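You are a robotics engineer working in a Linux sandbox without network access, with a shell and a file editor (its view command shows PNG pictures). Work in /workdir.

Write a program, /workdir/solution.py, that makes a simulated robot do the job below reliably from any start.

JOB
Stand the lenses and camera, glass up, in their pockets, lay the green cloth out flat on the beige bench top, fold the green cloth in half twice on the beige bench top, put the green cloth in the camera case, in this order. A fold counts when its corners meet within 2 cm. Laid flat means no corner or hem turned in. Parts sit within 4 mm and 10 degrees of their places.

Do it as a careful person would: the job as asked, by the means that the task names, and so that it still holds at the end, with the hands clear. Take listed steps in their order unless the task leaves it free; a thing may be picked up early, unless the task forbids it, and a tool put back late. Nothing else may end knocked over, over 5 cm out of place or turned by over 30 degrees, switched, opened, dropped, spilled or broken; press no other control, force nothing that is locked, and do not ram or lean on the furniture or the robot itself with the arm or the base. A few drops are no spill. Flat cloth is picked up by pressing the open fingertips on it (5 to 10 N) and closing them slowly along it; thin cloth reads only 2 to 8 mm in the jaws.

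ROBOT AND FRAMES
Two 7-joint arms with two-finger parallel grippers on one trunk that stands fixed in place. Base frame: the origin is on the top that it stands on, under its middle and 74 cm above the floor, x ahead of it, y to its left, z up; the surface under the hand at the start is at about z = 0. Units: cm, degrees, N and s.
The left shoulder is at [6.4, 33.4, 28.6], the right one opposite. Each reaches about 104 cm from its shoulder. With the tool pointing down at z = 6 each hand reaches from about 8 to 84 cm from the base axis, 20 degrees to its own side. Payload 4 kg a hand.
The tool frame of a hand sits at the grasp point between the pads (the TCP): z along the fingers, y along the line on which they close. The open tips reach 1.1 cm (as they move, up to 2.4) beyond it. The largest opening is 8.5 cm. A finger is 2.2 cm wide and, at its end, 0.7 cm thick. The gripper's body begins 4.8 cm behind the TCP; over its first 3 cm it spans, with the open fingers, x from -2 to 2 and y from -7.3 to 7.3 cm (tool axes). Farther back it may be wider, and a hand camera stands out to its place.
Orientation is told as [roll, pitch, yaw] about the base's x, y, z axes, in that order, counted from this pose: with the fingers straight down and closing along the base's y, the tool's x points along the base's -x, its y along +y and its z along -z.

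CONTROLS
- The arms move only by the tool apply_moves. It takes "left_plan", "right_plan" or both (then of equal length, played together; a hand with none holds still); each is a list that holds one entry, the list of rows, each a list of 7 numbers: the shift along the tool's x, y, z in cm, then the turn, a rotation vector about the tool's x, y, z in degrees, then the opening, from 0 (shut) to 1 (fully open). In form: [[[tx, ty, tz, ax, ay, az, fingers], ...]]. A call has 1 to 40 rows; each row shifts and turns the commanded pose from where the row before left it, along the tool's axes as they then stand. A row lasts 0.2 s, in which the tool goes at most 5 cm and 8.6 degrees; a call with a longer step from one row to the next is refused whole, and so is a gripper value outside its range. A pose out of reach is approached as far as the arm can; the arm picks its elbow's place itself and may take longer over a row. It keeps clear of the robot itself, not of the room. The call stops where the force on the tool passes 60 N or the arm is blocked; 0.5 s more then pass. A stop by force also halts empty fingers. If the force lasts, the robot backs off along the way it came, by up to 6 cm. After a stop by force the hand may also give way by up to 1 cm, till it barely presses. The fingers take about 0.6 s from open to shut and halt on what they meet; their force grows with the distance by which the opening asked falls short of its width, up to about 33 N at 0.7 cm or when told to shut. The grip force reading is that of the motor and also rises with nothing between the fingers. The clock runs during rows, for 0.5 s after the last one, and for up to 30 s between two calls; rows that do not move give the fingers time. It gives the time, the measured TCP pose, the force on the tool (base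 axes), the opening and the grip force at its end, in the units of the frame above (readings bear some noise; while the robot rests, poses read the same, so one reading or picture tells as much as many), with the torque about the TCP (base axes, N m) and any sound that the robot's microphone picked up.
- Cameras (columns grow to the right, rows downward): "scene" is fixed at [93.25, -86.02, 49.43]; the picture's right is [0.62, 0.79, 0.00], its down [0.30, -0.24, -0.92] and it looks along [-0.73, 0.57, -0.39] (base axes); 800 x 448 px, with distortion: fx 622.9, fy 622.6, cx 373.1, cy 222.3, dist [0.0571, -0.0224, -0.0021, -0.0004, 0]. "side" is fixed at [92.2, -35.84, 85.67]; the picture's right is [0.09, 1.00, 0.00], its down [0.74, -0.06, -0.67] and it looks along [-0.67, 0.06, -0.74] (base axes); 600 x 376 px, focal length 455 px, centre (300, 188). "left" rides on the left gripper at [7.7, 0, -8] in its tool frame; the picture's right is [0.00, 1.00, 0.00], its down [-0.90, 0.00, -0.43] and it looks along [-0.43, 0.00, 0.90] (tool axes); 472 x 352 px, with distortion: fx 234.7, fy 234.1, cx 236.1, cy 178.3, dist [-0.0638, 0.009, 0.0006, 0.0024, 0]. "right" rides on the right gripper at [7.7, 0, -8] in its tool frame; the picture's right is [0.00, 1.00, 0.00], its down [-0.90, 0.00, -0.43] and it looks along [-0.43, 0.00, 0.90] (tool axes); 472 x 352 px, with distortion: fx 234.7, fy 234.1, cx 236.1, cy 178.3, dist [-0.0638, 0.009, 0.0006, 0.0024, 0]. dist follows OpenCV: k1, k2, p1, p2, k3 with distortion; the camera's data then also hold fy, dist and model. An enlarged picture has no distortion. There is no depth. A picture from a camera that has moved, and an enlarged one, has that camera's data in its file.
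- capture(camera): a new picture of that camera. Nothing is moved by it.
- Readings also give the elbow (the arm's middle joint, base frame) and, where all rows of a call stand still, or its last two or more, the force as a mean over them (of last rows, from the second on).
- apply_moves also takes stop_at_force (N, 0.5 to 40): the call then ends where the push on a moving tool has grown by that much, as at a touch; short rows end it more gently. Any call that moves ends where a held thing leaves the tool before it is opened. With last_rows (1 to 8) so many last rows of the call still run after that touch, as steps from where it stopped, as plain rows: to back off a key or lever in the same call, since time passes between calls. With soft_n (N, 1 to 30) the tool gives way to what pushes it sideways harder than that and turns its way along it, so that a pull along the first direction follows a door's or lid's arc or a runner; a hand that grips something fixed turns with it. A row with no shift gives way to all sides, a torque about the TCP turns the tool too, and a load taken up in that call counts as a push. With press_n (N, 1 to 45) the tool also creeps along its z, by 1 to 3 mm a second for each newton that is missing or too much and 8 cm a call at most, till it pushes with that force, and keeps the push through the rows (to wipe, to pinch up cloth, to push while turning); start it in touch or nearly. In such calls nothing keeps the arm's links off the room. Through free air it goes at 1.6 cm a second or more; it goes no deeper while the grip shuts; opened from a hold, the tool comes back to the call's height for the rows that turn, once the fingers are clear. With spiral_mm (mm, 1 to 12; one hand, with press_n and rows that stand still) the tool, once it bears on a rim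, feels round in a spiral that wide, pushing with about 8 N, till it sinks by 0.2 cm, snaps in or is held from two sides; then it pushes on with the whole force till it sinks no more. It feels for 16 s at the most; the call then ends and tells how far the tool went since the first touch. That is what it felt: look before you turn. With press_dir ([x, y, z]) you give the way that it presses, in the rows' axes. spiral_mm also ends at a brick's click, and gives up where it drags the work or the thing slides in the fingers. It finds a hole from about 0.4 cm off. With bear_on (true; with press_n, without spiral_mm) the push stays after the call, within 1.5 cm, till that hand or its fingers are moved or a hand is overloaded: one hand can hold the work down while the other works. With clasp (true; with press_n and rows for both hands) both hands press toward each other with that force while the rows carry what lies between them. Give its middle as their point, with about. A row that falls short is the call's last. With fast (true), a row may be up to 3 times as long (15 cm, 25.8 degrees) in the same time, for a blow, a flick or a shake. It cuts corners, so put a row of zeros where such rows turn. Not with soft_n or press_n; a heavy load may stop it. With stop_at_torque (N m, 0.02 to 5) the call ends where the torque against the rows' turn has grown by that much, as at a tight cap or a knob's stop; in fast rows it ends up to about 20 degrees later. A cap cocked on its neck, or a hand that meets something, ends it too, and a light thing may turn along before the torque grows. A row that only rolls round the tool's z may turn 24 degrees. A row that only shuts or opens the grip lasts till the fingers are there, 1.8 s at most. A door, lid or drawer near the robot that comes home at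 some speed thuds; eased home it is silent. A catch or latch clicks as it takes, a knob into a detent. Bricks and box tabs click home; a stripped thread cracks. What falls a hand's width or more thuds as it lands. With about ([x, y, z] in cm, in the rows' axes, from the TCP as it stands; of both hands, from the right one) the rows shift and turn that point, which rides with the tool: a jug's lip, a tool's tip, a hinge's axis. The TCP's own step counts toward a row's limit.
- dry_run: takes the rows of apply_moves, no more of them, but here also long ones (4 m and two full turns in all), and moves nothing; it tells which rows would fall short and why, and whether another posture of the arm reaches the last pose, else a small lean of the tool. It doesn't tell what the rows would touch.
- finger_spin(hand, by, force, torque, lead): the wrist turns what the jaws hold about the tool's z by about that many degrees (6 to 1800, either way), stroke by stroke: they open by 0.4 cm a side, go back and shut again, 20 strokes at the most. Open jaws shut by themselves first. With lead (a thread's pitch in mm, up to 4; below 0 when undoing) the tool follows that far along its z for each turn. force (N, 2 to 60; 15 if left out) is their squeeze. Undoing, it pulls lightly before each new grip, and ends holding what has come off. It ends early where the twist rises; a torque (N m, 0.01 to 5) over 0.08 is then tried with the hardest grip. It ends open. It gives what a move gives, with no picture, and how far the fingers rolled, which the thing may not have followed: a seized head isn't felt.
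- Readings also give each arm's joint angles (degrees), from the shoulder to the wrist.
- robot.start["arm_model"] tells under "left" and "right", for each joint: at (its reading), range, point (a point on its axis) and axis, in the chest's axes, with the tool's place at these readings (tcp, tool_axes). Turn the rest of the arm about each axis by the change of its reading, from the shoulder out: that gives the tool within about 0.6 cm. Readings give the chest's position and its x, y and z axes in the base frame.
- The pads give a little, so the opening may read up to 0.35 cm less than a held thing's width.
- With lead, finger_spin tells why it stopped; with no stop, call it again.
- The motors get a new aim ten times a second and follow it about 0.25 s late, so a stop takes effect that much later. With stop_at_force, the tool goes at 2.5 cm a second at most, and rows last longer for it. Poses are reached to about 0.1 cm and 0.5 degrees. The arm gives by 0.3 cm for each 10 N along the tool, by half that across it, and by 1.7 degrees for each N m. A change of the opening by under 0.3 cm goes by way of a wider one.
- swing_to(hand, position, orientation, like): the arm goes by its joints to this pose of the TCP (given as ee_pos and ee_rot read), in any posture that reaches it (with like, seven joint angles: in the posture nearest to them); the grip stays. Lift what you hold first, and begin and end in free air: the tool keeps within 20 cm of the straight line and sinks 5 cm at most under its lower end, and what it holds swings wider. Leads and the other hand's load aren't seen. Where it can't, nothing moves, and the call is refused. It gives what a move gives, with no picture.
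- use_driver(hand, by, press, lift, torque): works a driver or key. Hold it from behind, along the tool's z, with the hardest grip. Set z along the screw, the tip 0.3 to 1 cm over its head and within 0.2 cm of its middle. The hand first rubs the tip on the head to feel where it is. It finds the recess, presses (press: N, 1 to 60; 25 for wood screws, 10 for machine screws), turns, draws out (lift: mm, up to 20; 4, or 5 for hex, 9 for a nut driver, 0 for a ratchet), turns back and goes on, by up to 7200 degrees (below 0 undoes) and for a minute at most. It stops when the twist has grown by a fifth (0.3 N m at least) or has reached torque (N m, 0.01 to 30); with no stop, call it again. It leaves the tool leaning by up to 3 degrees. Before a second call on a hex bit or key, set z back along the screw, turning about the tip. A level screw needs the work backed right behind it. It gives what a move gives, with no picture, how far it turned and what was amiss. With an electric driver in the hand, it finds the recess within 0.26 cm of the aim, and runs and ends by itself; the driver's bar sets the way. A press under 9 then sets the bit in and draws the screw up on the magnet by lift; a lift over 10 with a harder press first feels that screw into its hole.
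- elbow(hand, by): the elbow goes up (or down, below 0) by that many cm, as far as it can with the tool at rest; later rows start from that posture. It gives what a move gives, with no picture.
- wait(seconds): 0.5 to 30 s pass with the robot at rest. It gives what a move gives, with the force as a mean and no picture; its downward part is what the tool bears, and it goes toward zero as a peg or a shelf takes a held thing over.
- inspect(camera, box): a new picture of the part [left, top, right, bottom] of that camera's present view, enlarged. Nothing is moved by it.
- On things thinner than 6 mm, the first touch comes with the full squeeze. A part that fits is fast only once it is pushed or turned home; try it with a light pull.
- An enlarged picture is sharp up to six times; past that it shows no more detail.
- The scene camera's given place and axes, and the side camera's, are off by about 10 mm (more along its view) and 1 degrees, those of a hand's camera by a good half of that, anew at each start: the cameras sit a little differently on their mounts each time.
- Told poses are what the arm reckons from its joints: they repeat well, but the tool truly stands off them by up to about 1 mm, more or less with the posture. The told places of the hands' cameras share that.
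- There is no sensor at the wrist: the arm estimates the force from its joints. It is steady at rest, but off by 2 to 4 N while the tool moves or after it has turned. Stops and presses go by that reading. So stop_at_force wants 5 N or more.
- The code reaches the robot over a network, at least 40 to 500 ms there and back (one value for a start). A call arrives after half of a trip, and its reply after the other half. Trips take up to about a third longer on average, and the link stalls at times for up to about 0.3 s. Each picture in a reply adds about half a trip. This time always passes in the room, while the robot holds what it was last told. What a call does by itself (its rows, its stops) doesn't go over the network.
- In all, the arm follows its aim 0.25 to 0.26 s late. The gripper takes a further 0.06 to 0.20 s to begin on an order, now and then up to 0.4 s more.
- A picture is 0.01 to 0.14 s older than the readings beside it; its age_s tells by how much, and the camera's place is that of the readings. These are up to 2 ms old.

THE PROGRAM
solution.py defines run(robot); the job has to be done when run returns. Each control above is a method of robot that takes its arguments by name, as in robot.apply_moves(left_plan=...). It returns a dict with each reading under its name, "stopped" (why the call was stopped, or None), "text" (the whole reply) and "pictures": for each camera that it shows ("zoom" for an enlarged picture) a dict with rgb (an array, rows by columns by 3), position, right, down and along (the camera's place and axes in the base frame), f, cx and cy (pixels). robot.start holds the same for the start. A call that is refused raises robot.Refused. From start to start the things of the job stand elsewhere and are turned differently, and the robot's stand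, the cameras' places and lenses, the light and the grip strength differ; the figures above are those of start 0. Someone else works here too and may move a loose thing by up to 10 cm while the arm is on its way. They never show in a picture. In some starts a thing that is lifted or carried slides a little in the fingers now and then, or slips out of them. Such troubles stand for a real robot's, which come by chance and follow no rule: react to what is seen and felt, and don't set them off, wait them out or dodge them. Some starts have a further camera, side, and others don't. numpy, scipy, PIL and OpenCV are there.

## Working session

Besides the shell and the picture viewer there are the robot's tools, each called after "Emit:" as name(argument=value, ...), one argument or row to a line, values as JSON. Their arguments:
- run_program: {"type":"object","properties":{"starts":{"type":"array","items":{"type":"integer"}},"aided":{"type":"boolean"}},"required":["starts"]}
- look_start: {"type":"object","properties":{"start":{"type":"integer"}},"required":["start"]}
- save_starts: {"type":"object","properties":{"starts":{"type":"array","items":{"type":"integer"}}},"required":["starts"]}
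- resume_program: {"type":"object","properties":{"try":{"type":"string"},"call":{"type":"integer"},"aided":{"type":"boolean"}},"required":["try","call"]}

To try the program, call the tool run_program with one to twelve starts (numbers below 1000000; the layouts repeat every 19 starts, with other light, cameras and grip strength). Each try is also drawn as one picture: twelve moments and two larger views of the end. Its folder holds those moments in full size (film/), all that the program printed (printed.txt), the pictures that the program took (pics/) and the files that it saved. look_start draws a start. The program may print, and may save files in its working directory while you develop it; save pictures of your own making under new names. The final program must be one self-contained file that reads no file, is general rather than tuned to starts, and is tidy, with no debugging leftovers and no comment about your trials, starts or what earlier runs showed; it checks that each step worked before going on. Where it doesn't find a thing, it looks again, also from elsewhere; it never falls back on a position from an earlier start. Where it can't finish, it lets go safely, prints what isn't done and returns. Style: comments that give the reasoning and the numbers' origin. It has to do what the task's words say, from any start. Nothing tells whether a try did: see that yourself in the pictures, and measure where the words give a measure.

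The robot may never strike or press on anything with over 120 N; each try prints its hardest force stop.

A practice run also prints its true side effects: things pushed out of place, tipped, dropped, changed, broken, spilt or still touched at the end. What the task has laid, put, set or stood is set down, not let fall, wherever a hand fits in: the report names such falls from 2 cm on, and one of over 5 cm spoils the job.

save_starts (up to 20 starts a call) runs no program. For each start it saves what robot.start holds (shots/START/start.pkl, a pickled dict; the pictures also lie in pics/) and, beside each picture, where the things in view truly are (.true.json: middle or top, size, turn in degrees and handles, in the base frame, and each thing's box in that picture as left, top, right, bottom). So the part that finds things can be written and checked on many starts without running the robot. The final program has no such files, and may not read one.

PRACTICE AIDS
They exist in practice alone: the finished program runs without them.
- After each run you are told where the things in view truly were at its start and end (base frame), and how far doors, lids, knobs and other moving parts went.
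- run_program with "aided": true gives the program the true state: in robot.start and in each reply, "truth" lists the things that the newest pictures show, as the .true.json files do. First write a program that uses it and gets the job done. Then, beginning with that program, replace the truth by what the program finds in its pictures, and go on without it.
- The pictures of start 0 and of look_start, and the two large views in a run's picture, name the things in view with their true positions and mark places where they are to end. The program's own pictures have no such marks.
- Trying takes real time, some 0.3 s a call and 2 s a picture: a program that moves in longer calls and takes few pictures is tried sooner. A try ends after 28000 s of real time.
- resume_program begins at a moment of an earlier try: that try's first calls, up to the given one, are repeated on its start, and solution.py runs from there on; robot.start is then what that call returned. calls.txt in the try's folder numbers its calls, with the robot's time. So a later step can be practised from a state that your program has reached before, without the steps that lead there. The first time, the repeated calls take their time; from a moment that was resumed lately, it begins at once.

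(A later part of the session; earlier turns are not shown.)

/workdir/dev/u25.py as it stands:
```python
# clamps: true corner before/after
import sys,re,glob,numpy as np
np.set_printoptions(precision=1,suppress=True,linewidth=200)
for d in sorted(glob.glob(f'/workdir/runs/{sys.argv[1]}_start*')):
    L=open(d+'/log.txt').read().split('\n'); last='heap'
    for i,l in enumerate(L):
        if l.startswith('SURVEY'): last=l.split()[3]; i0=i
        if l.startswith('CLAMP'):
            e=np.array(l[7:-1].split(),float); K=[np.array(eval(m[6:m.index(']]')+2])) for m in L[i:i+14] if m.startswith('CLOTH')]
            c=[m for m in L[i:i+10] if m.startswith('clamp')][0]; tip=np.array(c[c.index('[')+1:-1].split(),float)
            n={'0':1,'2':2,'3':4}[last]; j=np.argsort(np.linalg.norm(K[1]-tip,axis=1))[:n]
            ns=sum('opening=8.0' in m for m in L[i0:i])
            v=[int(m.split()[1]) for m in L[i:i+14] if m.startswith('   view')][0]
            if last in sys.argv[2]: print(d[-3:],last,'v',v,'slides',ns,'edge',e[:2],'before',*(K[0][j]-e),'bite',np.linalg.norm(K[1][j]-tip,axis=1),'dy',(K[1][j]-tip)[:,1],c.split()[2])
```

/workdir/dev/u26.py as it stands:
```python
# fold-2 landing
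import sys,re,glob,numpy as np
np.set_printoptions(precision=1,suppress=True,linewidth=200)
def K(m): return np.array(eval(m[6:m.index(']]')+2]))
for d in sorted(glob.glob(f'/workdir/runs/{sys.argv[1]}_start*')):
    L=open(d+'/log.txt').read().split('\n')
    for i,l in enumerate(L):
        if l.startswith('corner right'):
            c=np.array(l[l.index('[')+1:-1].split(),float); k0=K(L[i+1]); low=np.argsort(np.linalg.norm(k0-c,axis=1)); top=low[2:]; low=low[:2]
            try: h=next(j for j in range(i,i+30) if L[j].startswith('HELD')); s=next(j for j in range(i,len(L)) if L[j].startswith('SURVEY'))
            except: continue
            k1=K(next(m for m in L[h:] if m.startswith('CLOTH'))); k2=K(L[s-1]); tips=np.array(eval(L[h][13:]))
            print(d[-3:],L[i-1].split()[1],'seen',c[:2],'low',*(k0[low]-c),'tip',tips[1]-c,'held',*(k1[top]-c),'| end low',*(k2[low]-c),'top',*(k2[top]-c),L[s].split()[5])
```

View /workdir/dev/m.png

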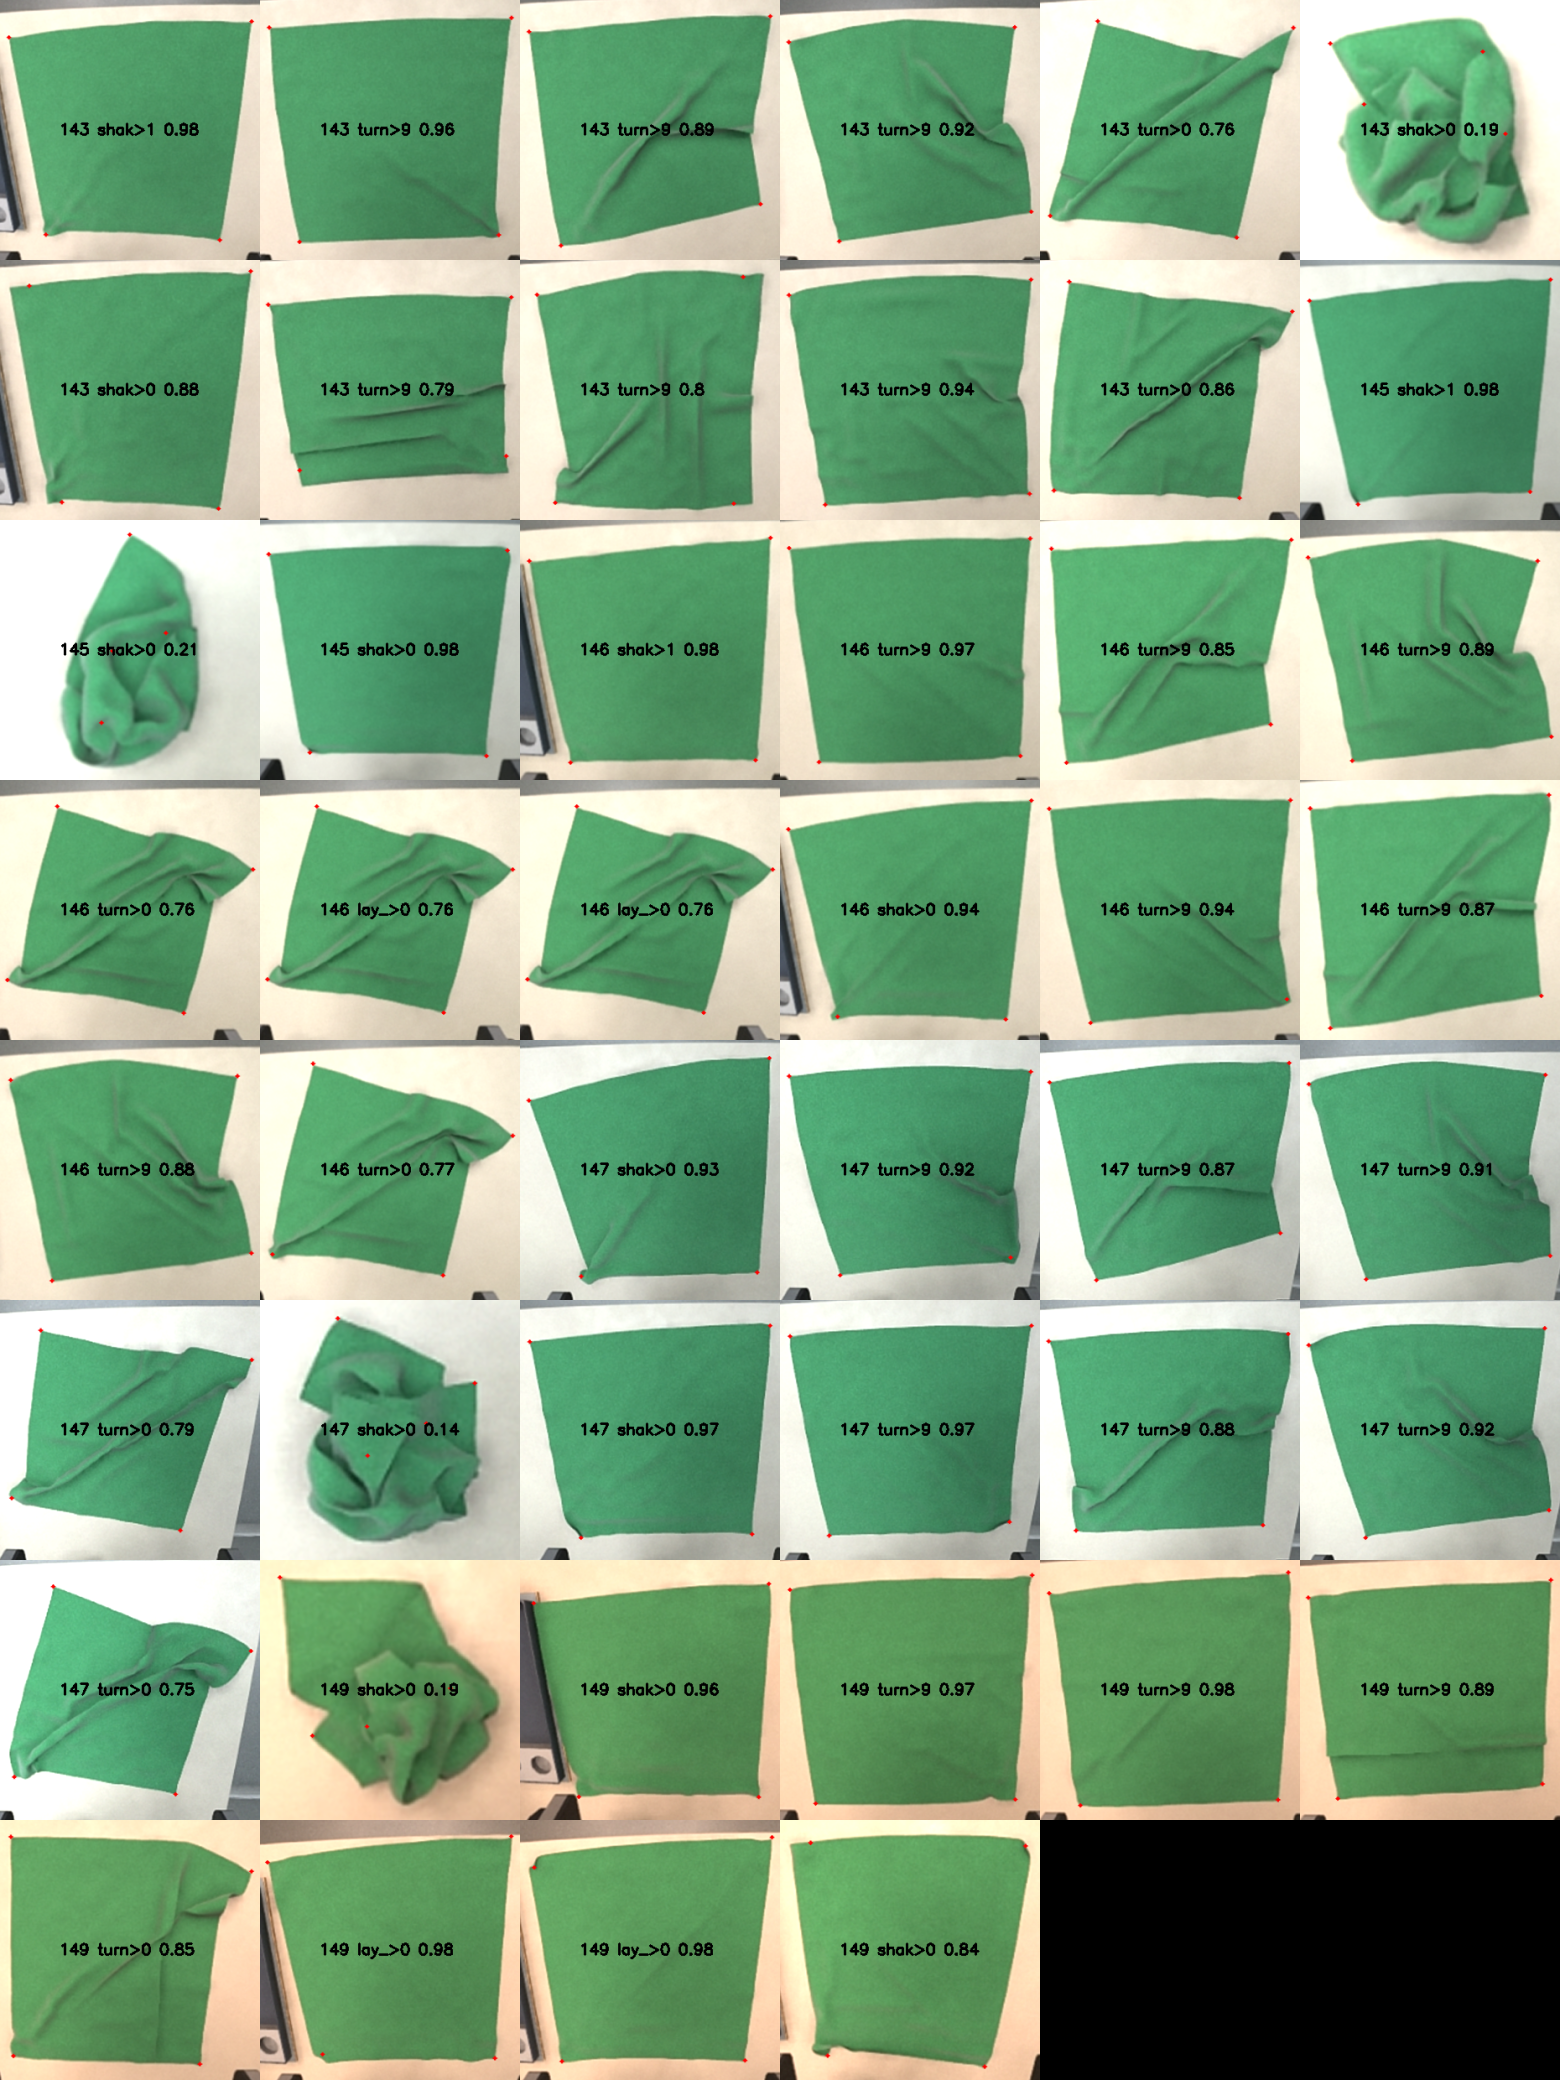

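```bash
cd /workdir/dev; grep -n -m1 -B14 -A14 'fell short' ../runs/024_start152/log.txt | cut -c1-230; echo; grep -m1 -A32 '^apex' ../runs/024_start161/log.txt | cut -c1-150; grep 'SURVEY qua' ../runs/024_start{145,151}/log.txt | cut -c1-170; grep -h '^beyond' ../runs/024_start*/log.txt | awk '{printf "%.1f ",$2}'; python3 u25.py 024 0 | cut -c1-120; python3 u26.py 024; python3 u25.py 024 3
```

```text
143-   #113 301s/981 apply l [ 51.49 -40.1    2.68] F[-1.  1.  8.] w0.48 g0 el[33.  2. 37.] 
144-   #114 302s/984 apply l [ 50.43 -39.27   2.64] F[ 3. -0.  6.] w0.48 g1 el[32.  2. 38.] r [ 29.14 -53.82   2.94] F[-0. -2.  2.] w0.45 g0 el[ 46. -29.  40.] stopped in row 3 (right hand): the arm was blocked (forearm on the oth
145-   #115 306s/994 apply l [ 50.46 -39.32   4.86] F[ 2. -3.  1.] w0.48 g0 el[37.  5. 33.] r [ 29.12 -53.71   6.41] F[-0. -0.  1.] w0.45 g0 el[ 44. -28.  45.]  the left wrist leant on something, up to 9 N hardest press of base, t
146-   #116 307s/995 apply l [ 50.47 -39.32   7.52] F[ 1. -1.  0.] w2.27 g0 el[37.  6. 34.]  hardest press of base, trunk or arm so far: 50 N stops so far: 1
147-   #117 308s/997 apply r [ 29.14 -56.53  12.5 ] F[-1. -1.  2.] w4.03 g0 el[ 41. -29.  52.]  hardest press of base, trunk or arm so far: 50 N stops so far: 1
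148-   #118 313s/1001 apply l [39.86  7.49 30.  ] F[-1. -3.  1.] w8.51 g0 el[33. 38. 61.]  hardest press of base, trunk or arm so far: 50 N stops so far: 1
149-   #119 316s/1004 elbow l [39.85  7.49 30.  ] F[-1. -2.  2.] w8.51 g0 el[20. 30. 68.]  hardest press of base, trunk or arm so far: 50 N stops so far: 1
150-   #120 319s/1008 apply r [ 34.54 -49.38  37.18] F[-1. -1.  2.] w8.48 g0 el[ 18. -22.  67.]  hardest press of base, trunk or arm so far: 50 N stops so far: 1
151-   #121 320s/1009 elbow r [ 34.54 -49.38  37.17] F[-0. -2.  2.] w8.48 g0 el[  9. -27.  70.]  hardest press of base, trunk or arm so far: 50 N stops so far: 1
152-   view 27 right #122
153-CLOTH [[53.6, -27.4, 0.3], [19.9, -34.1, 0.1], [26.2, -68.8, 0.2], [57.9, -62.3, 0.0]] 1.6 0.94 
154-SURVEY turn -> 0 miss 49.6 area 1186 gaps [0.3  0.19 0.17 0.86] sides [35.29 32.55 35.83 35.02] wav 1.91 [[19.7, -34.0], [26.1, -68.7], [58.0, -62.3], [54.0, -26.7]]
155-take {'left': Pinch(spot=array([ 52.07, -29.24,   0.  ]), way=-173.53770094936846, opening=3.6, at_edge=True, drop=0.13, route=[(array([ 52.07, -29.24,  20.  ]), 0.0), (array([ 62.2, -26.8,  35.9]), -6.554088548018143), (array
156-   #123 325s/1015 apply r [ 54.09 -58.81  11.94] F[-1. -1.  0.] w3.55 g0 el[ 46. -29.  40.]  hardest press of base, trunk or arm so far: 50 N stops so far: 1
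157:Looking again: the right hand fell short of its aim.
158-   #124 328s/1018 apply r [ 38.04 -49.83  37.27] F[-1. -1.  2.] w8.51 g0 el[ 26. -21.  64.]  hardest press of base, trunk or arm so far: 50 N stops so far: 1
159-   #125 330s/1020 elbow r [ 38.07 -49.81  37.28] F[-1. -1.  2.] w8.51 g0 el[ 11. -29.  70.]  hardest press of base, trunk or arm so far: 50 N stops so far: 1
160-   view 28 right #126
161-CLOTH [[53.6, -27.4, 0.3], [19.9, -34.1, 0.1], [26.2, -68.8, 0.2], [57.9, -62.3, 0.0]] 1.6 0.94 
162-SURVEY lay_again -> 0 miss 49.6 area 1187 gaps [0.38 0.11 0.17 0.87] sides [35.4  32.51 35.81 34.94] wav 1.93 [[19.8, -33.9], [26.1, -68.7], [58.0, -62.3], [54.0, -26.7]]
163-take {'left': Pinch(spot=array([ 52.08, -29.34,   0.  ]), way=-173.52577170264664, opening=3.6, at_edge=True, drop=0.13, route=[(array([ 52.08, -29.34,  20.  ]), 0.0), (array([ 62.2, -26.8,  35.9]), -6.618875578002019), (array
164-   #127 335s/1026 apply r [ 54.49 -58.65  12.3 ] F[-2. -0.  2.] w3.65 g0 el[ 46. -29.  42.]  hardest press of base, trunk or arm so far: 50 N stops so far: 1
165-Looking again: the right hand fell short of its aim.
166-   #128 338s/1030 apply r [ 37.84 -49.81  37.2 ] F[-3. -1.  3.] w8.48 g0 el[ 25. -21.  64.]  hardest press of base, trunk or arm so far: 50 N stops so far: 1
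167-   #129 340s/1032 elbow r [ 37.87 -49.83  37.18] F[-1. -1.  2.] w8.48 g0 el[ 11. -29.  70.]  hardest press of base, trunk or arm so far: 50 N stops so far: 1
168-   view 29 right #130
169-CLOTH [[53.6, -27.4, 0.3], [19.9, -34.1, 0.1], [26.2, -68.8, 0.2], [57.9, -62.3, 0.0]] 1.6 0.94 
170-SURVEY lay_again -> 0 miss 49.6 area 1187 gaps [0.39 0.15 0.23 0.86] sides [35.42 32.54 35.79 34.98] wav 1.96 [[19.8, -34.0], [26.2, -68.8], [58.1, -62.3], [54.0, -26.8]]
171-take {'right': Pinch(spot=array([ 35.53, -61.6 ,   0.  ]), way=np.float64(207.89454641367928), opening=3.2, at_edge=False, drop=0.0, route=())} 1.3729042541025358 [(array([ 0., -0.,  0.]), 117.89454641367928)]

apex Tip(place=array([ 51.88, -38.09,   0.  ]), inward=np.float64(178.00833974939601), angle=np.float64(110.48890650159774)) 24.77640361438266
take {'right': Pinch(spot=array([ 44.45, -37.58,   0.  ]), way=266.1785559096295, opening=8.0, at_edge=False, drop=0.0, route=())} 1.566103649455418 [
   #60 148s/506 apply r [ 44.42 -37.55   6.23] F[-1. -1.  1.] w8.00 g0 el[ 29. -31.  64.] 
   view 20 right #61
shift_in [ 0.  0. -0.] 0.79999995 231.85
   #62 150s/514 apply r [ 44.45 -37.53   2.  ] F[-0.  0.  1.] w8.00 g0 el[ 32. -32.  61.] 
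   #63 152s/521 apply r [ 44.56 -37.57   1.38] F[-3.  0.  8.] w8.12 g2 el[ 33. -32.  61.] 
   #64 154s/532 apply r [ 52.59 -37.97   1.33] F[-5.  0. 12.] w8.20 g4 el[ 36. -32.  58.] 
   #65 155s/537 apply r [ 52.76 -38.09   3.67] F[-1.  1.  2.] w8.00 g0 el[ 35. -31.  59.] stopped in row 2 (right hand): the held thing left the tool;
   #66 159s/548 apply r [ 44.13 -38.1   23.84] F[ 1. -0.  1.] w8.48 g0 el[  9. -33.  71.] 
   view 21 right #67
beyond 1.6314455753602815 1.4741618452010172
take {'right': Pinch(spot=array([ 51.33, -36.44,   0.  ]), way=270, opening=8.0, at_edge=False, drop=0.0, route=())} 1.208340847662417 [(array([ 0., -
   #68 161s/559 apply r [ 51.39 -36.37   6.29] F[-1.  1.  1.] w8.00 g0 el[ 32. -30.  61.] 
   view 22 right #69
shift_in [ 0.  0. -0.] 0.84999996 231.15
   #70 163s/566 apply r [ 51.26 -36.45   1.96] F[-1. -0.  2.] w8.00 g0 el[ 35. -30.  59.] 
   #71 165s/574 apply r [ 51.39 -36.37   1.35] F[0. 0. 9.] w8.16 g3 el[ 35. -31.  59.] 
   #72 167s/581 apply r [ 52.51 -37.73   1.35] F[-4.  3. 11.] w8.16 g6 el[ 36. -32.  58.] 
   #73 168s/586 apply r [ 52.65 -38.1    3.15] F[-3. -1.  3.] w8.32 g0 el[ 35. -32.  59.] stopped in row 2 (right hand): the held thing left the tool;
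   #74 171s/598 apply r [ 44.22 -38.09  23.95] F[-0. -0.  0.] w8.52 g0 el[  9. -33.  71.] 
   view 23 right #75
beyond 1.6790088892966324 1.4566306881979614
take {'right': Pinch(spot=array([ 51.38, -36.18,   0.  ]), way=270, opening=8.0, at_edge=False, drop=0.0, route=())} 1.2067853665952426 [(array([ 0., 
   #76 174s/607 apply r [ 51.46 -36.01   6.18] F[-1.  0.  2.] w8.04 g0 el[ 32. -30.  61.] 
   view 24 right #77
shift_in [ 0.  0. -0.] 0.71999997 230.95000000000002
   #78 176s/613 apply r [ 51.43 -36.23   2.09] F[-1. -0. -1.] w8.04 g0 el[ 35. -31.  59.] 
   #79 178s/619 apply r [ 51.43 -36.26   1.36] F[0. 0. 6.] w8.12 g3 el[ 35. -31.  59.] 
   #80 179s/625 apply r [ 52.51 -37.86   1.32] F[-3.  4.  7.] w8.20 g4 el[ 36. -32.  58.] 
   #81 180s/629 apply r [ 52.77 -38.12   3.27] F[ 2. -0.  2.] w8.04 g0 el[ 35. -32.  59.] stopped in row 2 (right hand): the held thing left the tool;
   #82 183s/642 apply r [ 44.09 -38.14  23.9 ] F[ 0. -1.  1.] w8.52 g0 el[  9. -33.  71.] 
   view 25 right #83
../runs/024_start145/log.txt:SURVEY quarter -> 0 miss 0.8 area 323 gaps [0.28 0.25 0.24 0.24] sides [18.6  17.78 17.94 18.  ] wav 0.22 [[40.5, -15.3], [38.0, -33.7], [55.
../runs/024_start151/log.txt:SURVEY quarter -> 3 miss 1.1 area 331 gaps [0.18 0.19 0.62 0.23] sides [18.58 18.   18.4  18.15] wav 0.52 [[37.9, -20.2], [39.1, -38.8], [57.
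3.1 2.5 2.8 3.0 2.9 2.4 2.7 3.6 2.8 3.2 2.8 2.4 2.4 2.4 3.2 3.0 2.7 2.8 2.6 2.7 2.9 2.9 3.0 3.7 3.5 2.9 2.7 2.5 1.6 1.7 1.6 1.5 1.6 1.8 1.6 2.2 2.2 143 0 v 23 slides 1 edge [ 57.2 -41.1] before [ 2.6  0.9 -1.7] bite [1.8] dy [0.5] 0.15
143 0 v 39 slides 1 edge [ 57.2 -40.4] before [2.7 0.4 0. ] bite [1.3] dy [0.3] 0.15
144 0 v 23 slides 1 edge [ 57.2 -41.3] before [ 2.4  0.5 -1.4] bite [1.9] dy [0.3] 0.16
144 0 v 35 slides 1 edge [ 57.2 -41.2] before [ 2.8  0.4 -1.4] bite [2.4] dy [0.4] 0.16
144 0 v 53 slides 1 edge [ 57.2 -41.2] before [ 3.1  0.1 -0.7] bite [2.3] dy [0.3] 0.16
145 0 v 25 slides 2 edge [ 57.4 -40.6] before [ 2.4 -0.2 -1.3] bite [1.3] dy [-0.1] 0.17
145 0 v 48 slides 1 edge [ 57.4 -37.2] before [ 2.7  0.1 -0.8] bite [1.9] dy [-0.2] 0.17
146 0 v 25 slides 1 edge [ 57.4 -41.3] before [ 2.8  0.2 -1.5] bite [2.] dy [0.2] 0.16
146 0 v 39 slides 1 edge [ 57.4 -41. ] before [ 3.   0.5 -0.3] bite [2.] dy [0.6] 0.16
147 0 v 26 slides 3 edge [ 57.2 -36.9] before [ 2.5  0.4 -0.2] bite [1.3] dy [0.2] 0.16
147 0 v 44 slides 1 edge [ 57.2 -36.9] before [ 2.7 -0.3 -1. ] bite [1.9] dy [-0.3] 0.16
148 0 v 23 slides 1 edge [ 57.4 -41.2] before [ 2.4  0.1 -1.8] bite [2.] dy [0.1] 0.16
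148 0 v 35 slides 1 edge [ 57.4 -40.8] before [ 2.6  0.4 -1. ] bite [1.8] dy [0.4] 0.16
149 0 v 30 slides 1 edge [ 57.2 -40.4] before [ 2.2 -0.6 -0.1] bite [1.5] dy [-0.7] 0.15
149 0 v 48 slides 1 edge [ 57.2 -39. ] before [2.9 0.3 0. ] bite [2.] dy [0.2] 0.15
150 0 v 22 slides 1 edge [ 57.4 -40.9] before [ 2.5  0.7 -0.6] bite [1.8] dy [0.6] 0.17
150 0 v 34 slides 1 edge [ 57.4 -41. ] before [ 2.3 -0.5 -0.2] bite [1.5] dy [-0.4] 0.21
150 0 v 46 slides 1 edge [ 57.4 -40.9] before [ 2.8  0.3 -0.7] bite [1.9] dy [0.5] 0.17
151 0 v 26 slides 1 edge [ 57.4 -38.1] before [ 2.2 -0.  -1.9] bite [2.1] dy [-0.2] 0.16
152 0 v 22 slides 1 edge [ 57.2 -41.1] before [ 2.9  0.3 -0.4] bite [2.] dy [0.3] 0.16
155 0 v 26 slides 1 edge [ 57.4 -37. ] before [ 2.6  0.  -0.4] bite [1.6] dy [0.] 0.15
155 0 v 44 slides 1 edge [ 57.4 -34.4] before [ 2.4  0.5 -0.8] bite [1.5] dy [0.4] 0.15
145 35 seen [ 55.4 -34.7] low [0.1 0.  0.2] [ 0.2 -0.3  0.1] tip [-1.9  1.8  1.6] held [-1.6  0.4  3.4] [-1.4  0.4  3.8] | end low [ 0.1 -0.4  0.2] [ 0.1 -0.8  0.1] top [-0.2 -0.3  0.3] [-0.1 -0.5  0.8] 0.8
151 36 seen [ 55.5 -36.6] low [ 0.1 -0.4  0.1] [-0.1 -0.3  0.9] tip [-1.8  1.8  1.6] held [-0.9  0.8  3.3] [-0.9  0.3  3.9] | end low [ 1.4 -0.2  0.1] [1.2 0.  0.7] top [0.4 0.1 0.4] [ 0.5 -0.5  0.6] 1.1
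151 3 v 42 slides 1 edge [ 57.4 -36.1] before [ 2.6 -0.2 -0.1] [ 3.4  0.3 -1. ] [ 3.  -0.6 -0.1] [ 3.4  0.3 -0.2] bite [2.1 2.6 2.7 2.7] dy [-0.2  0.2 -0.6  0.4] 0.31
```

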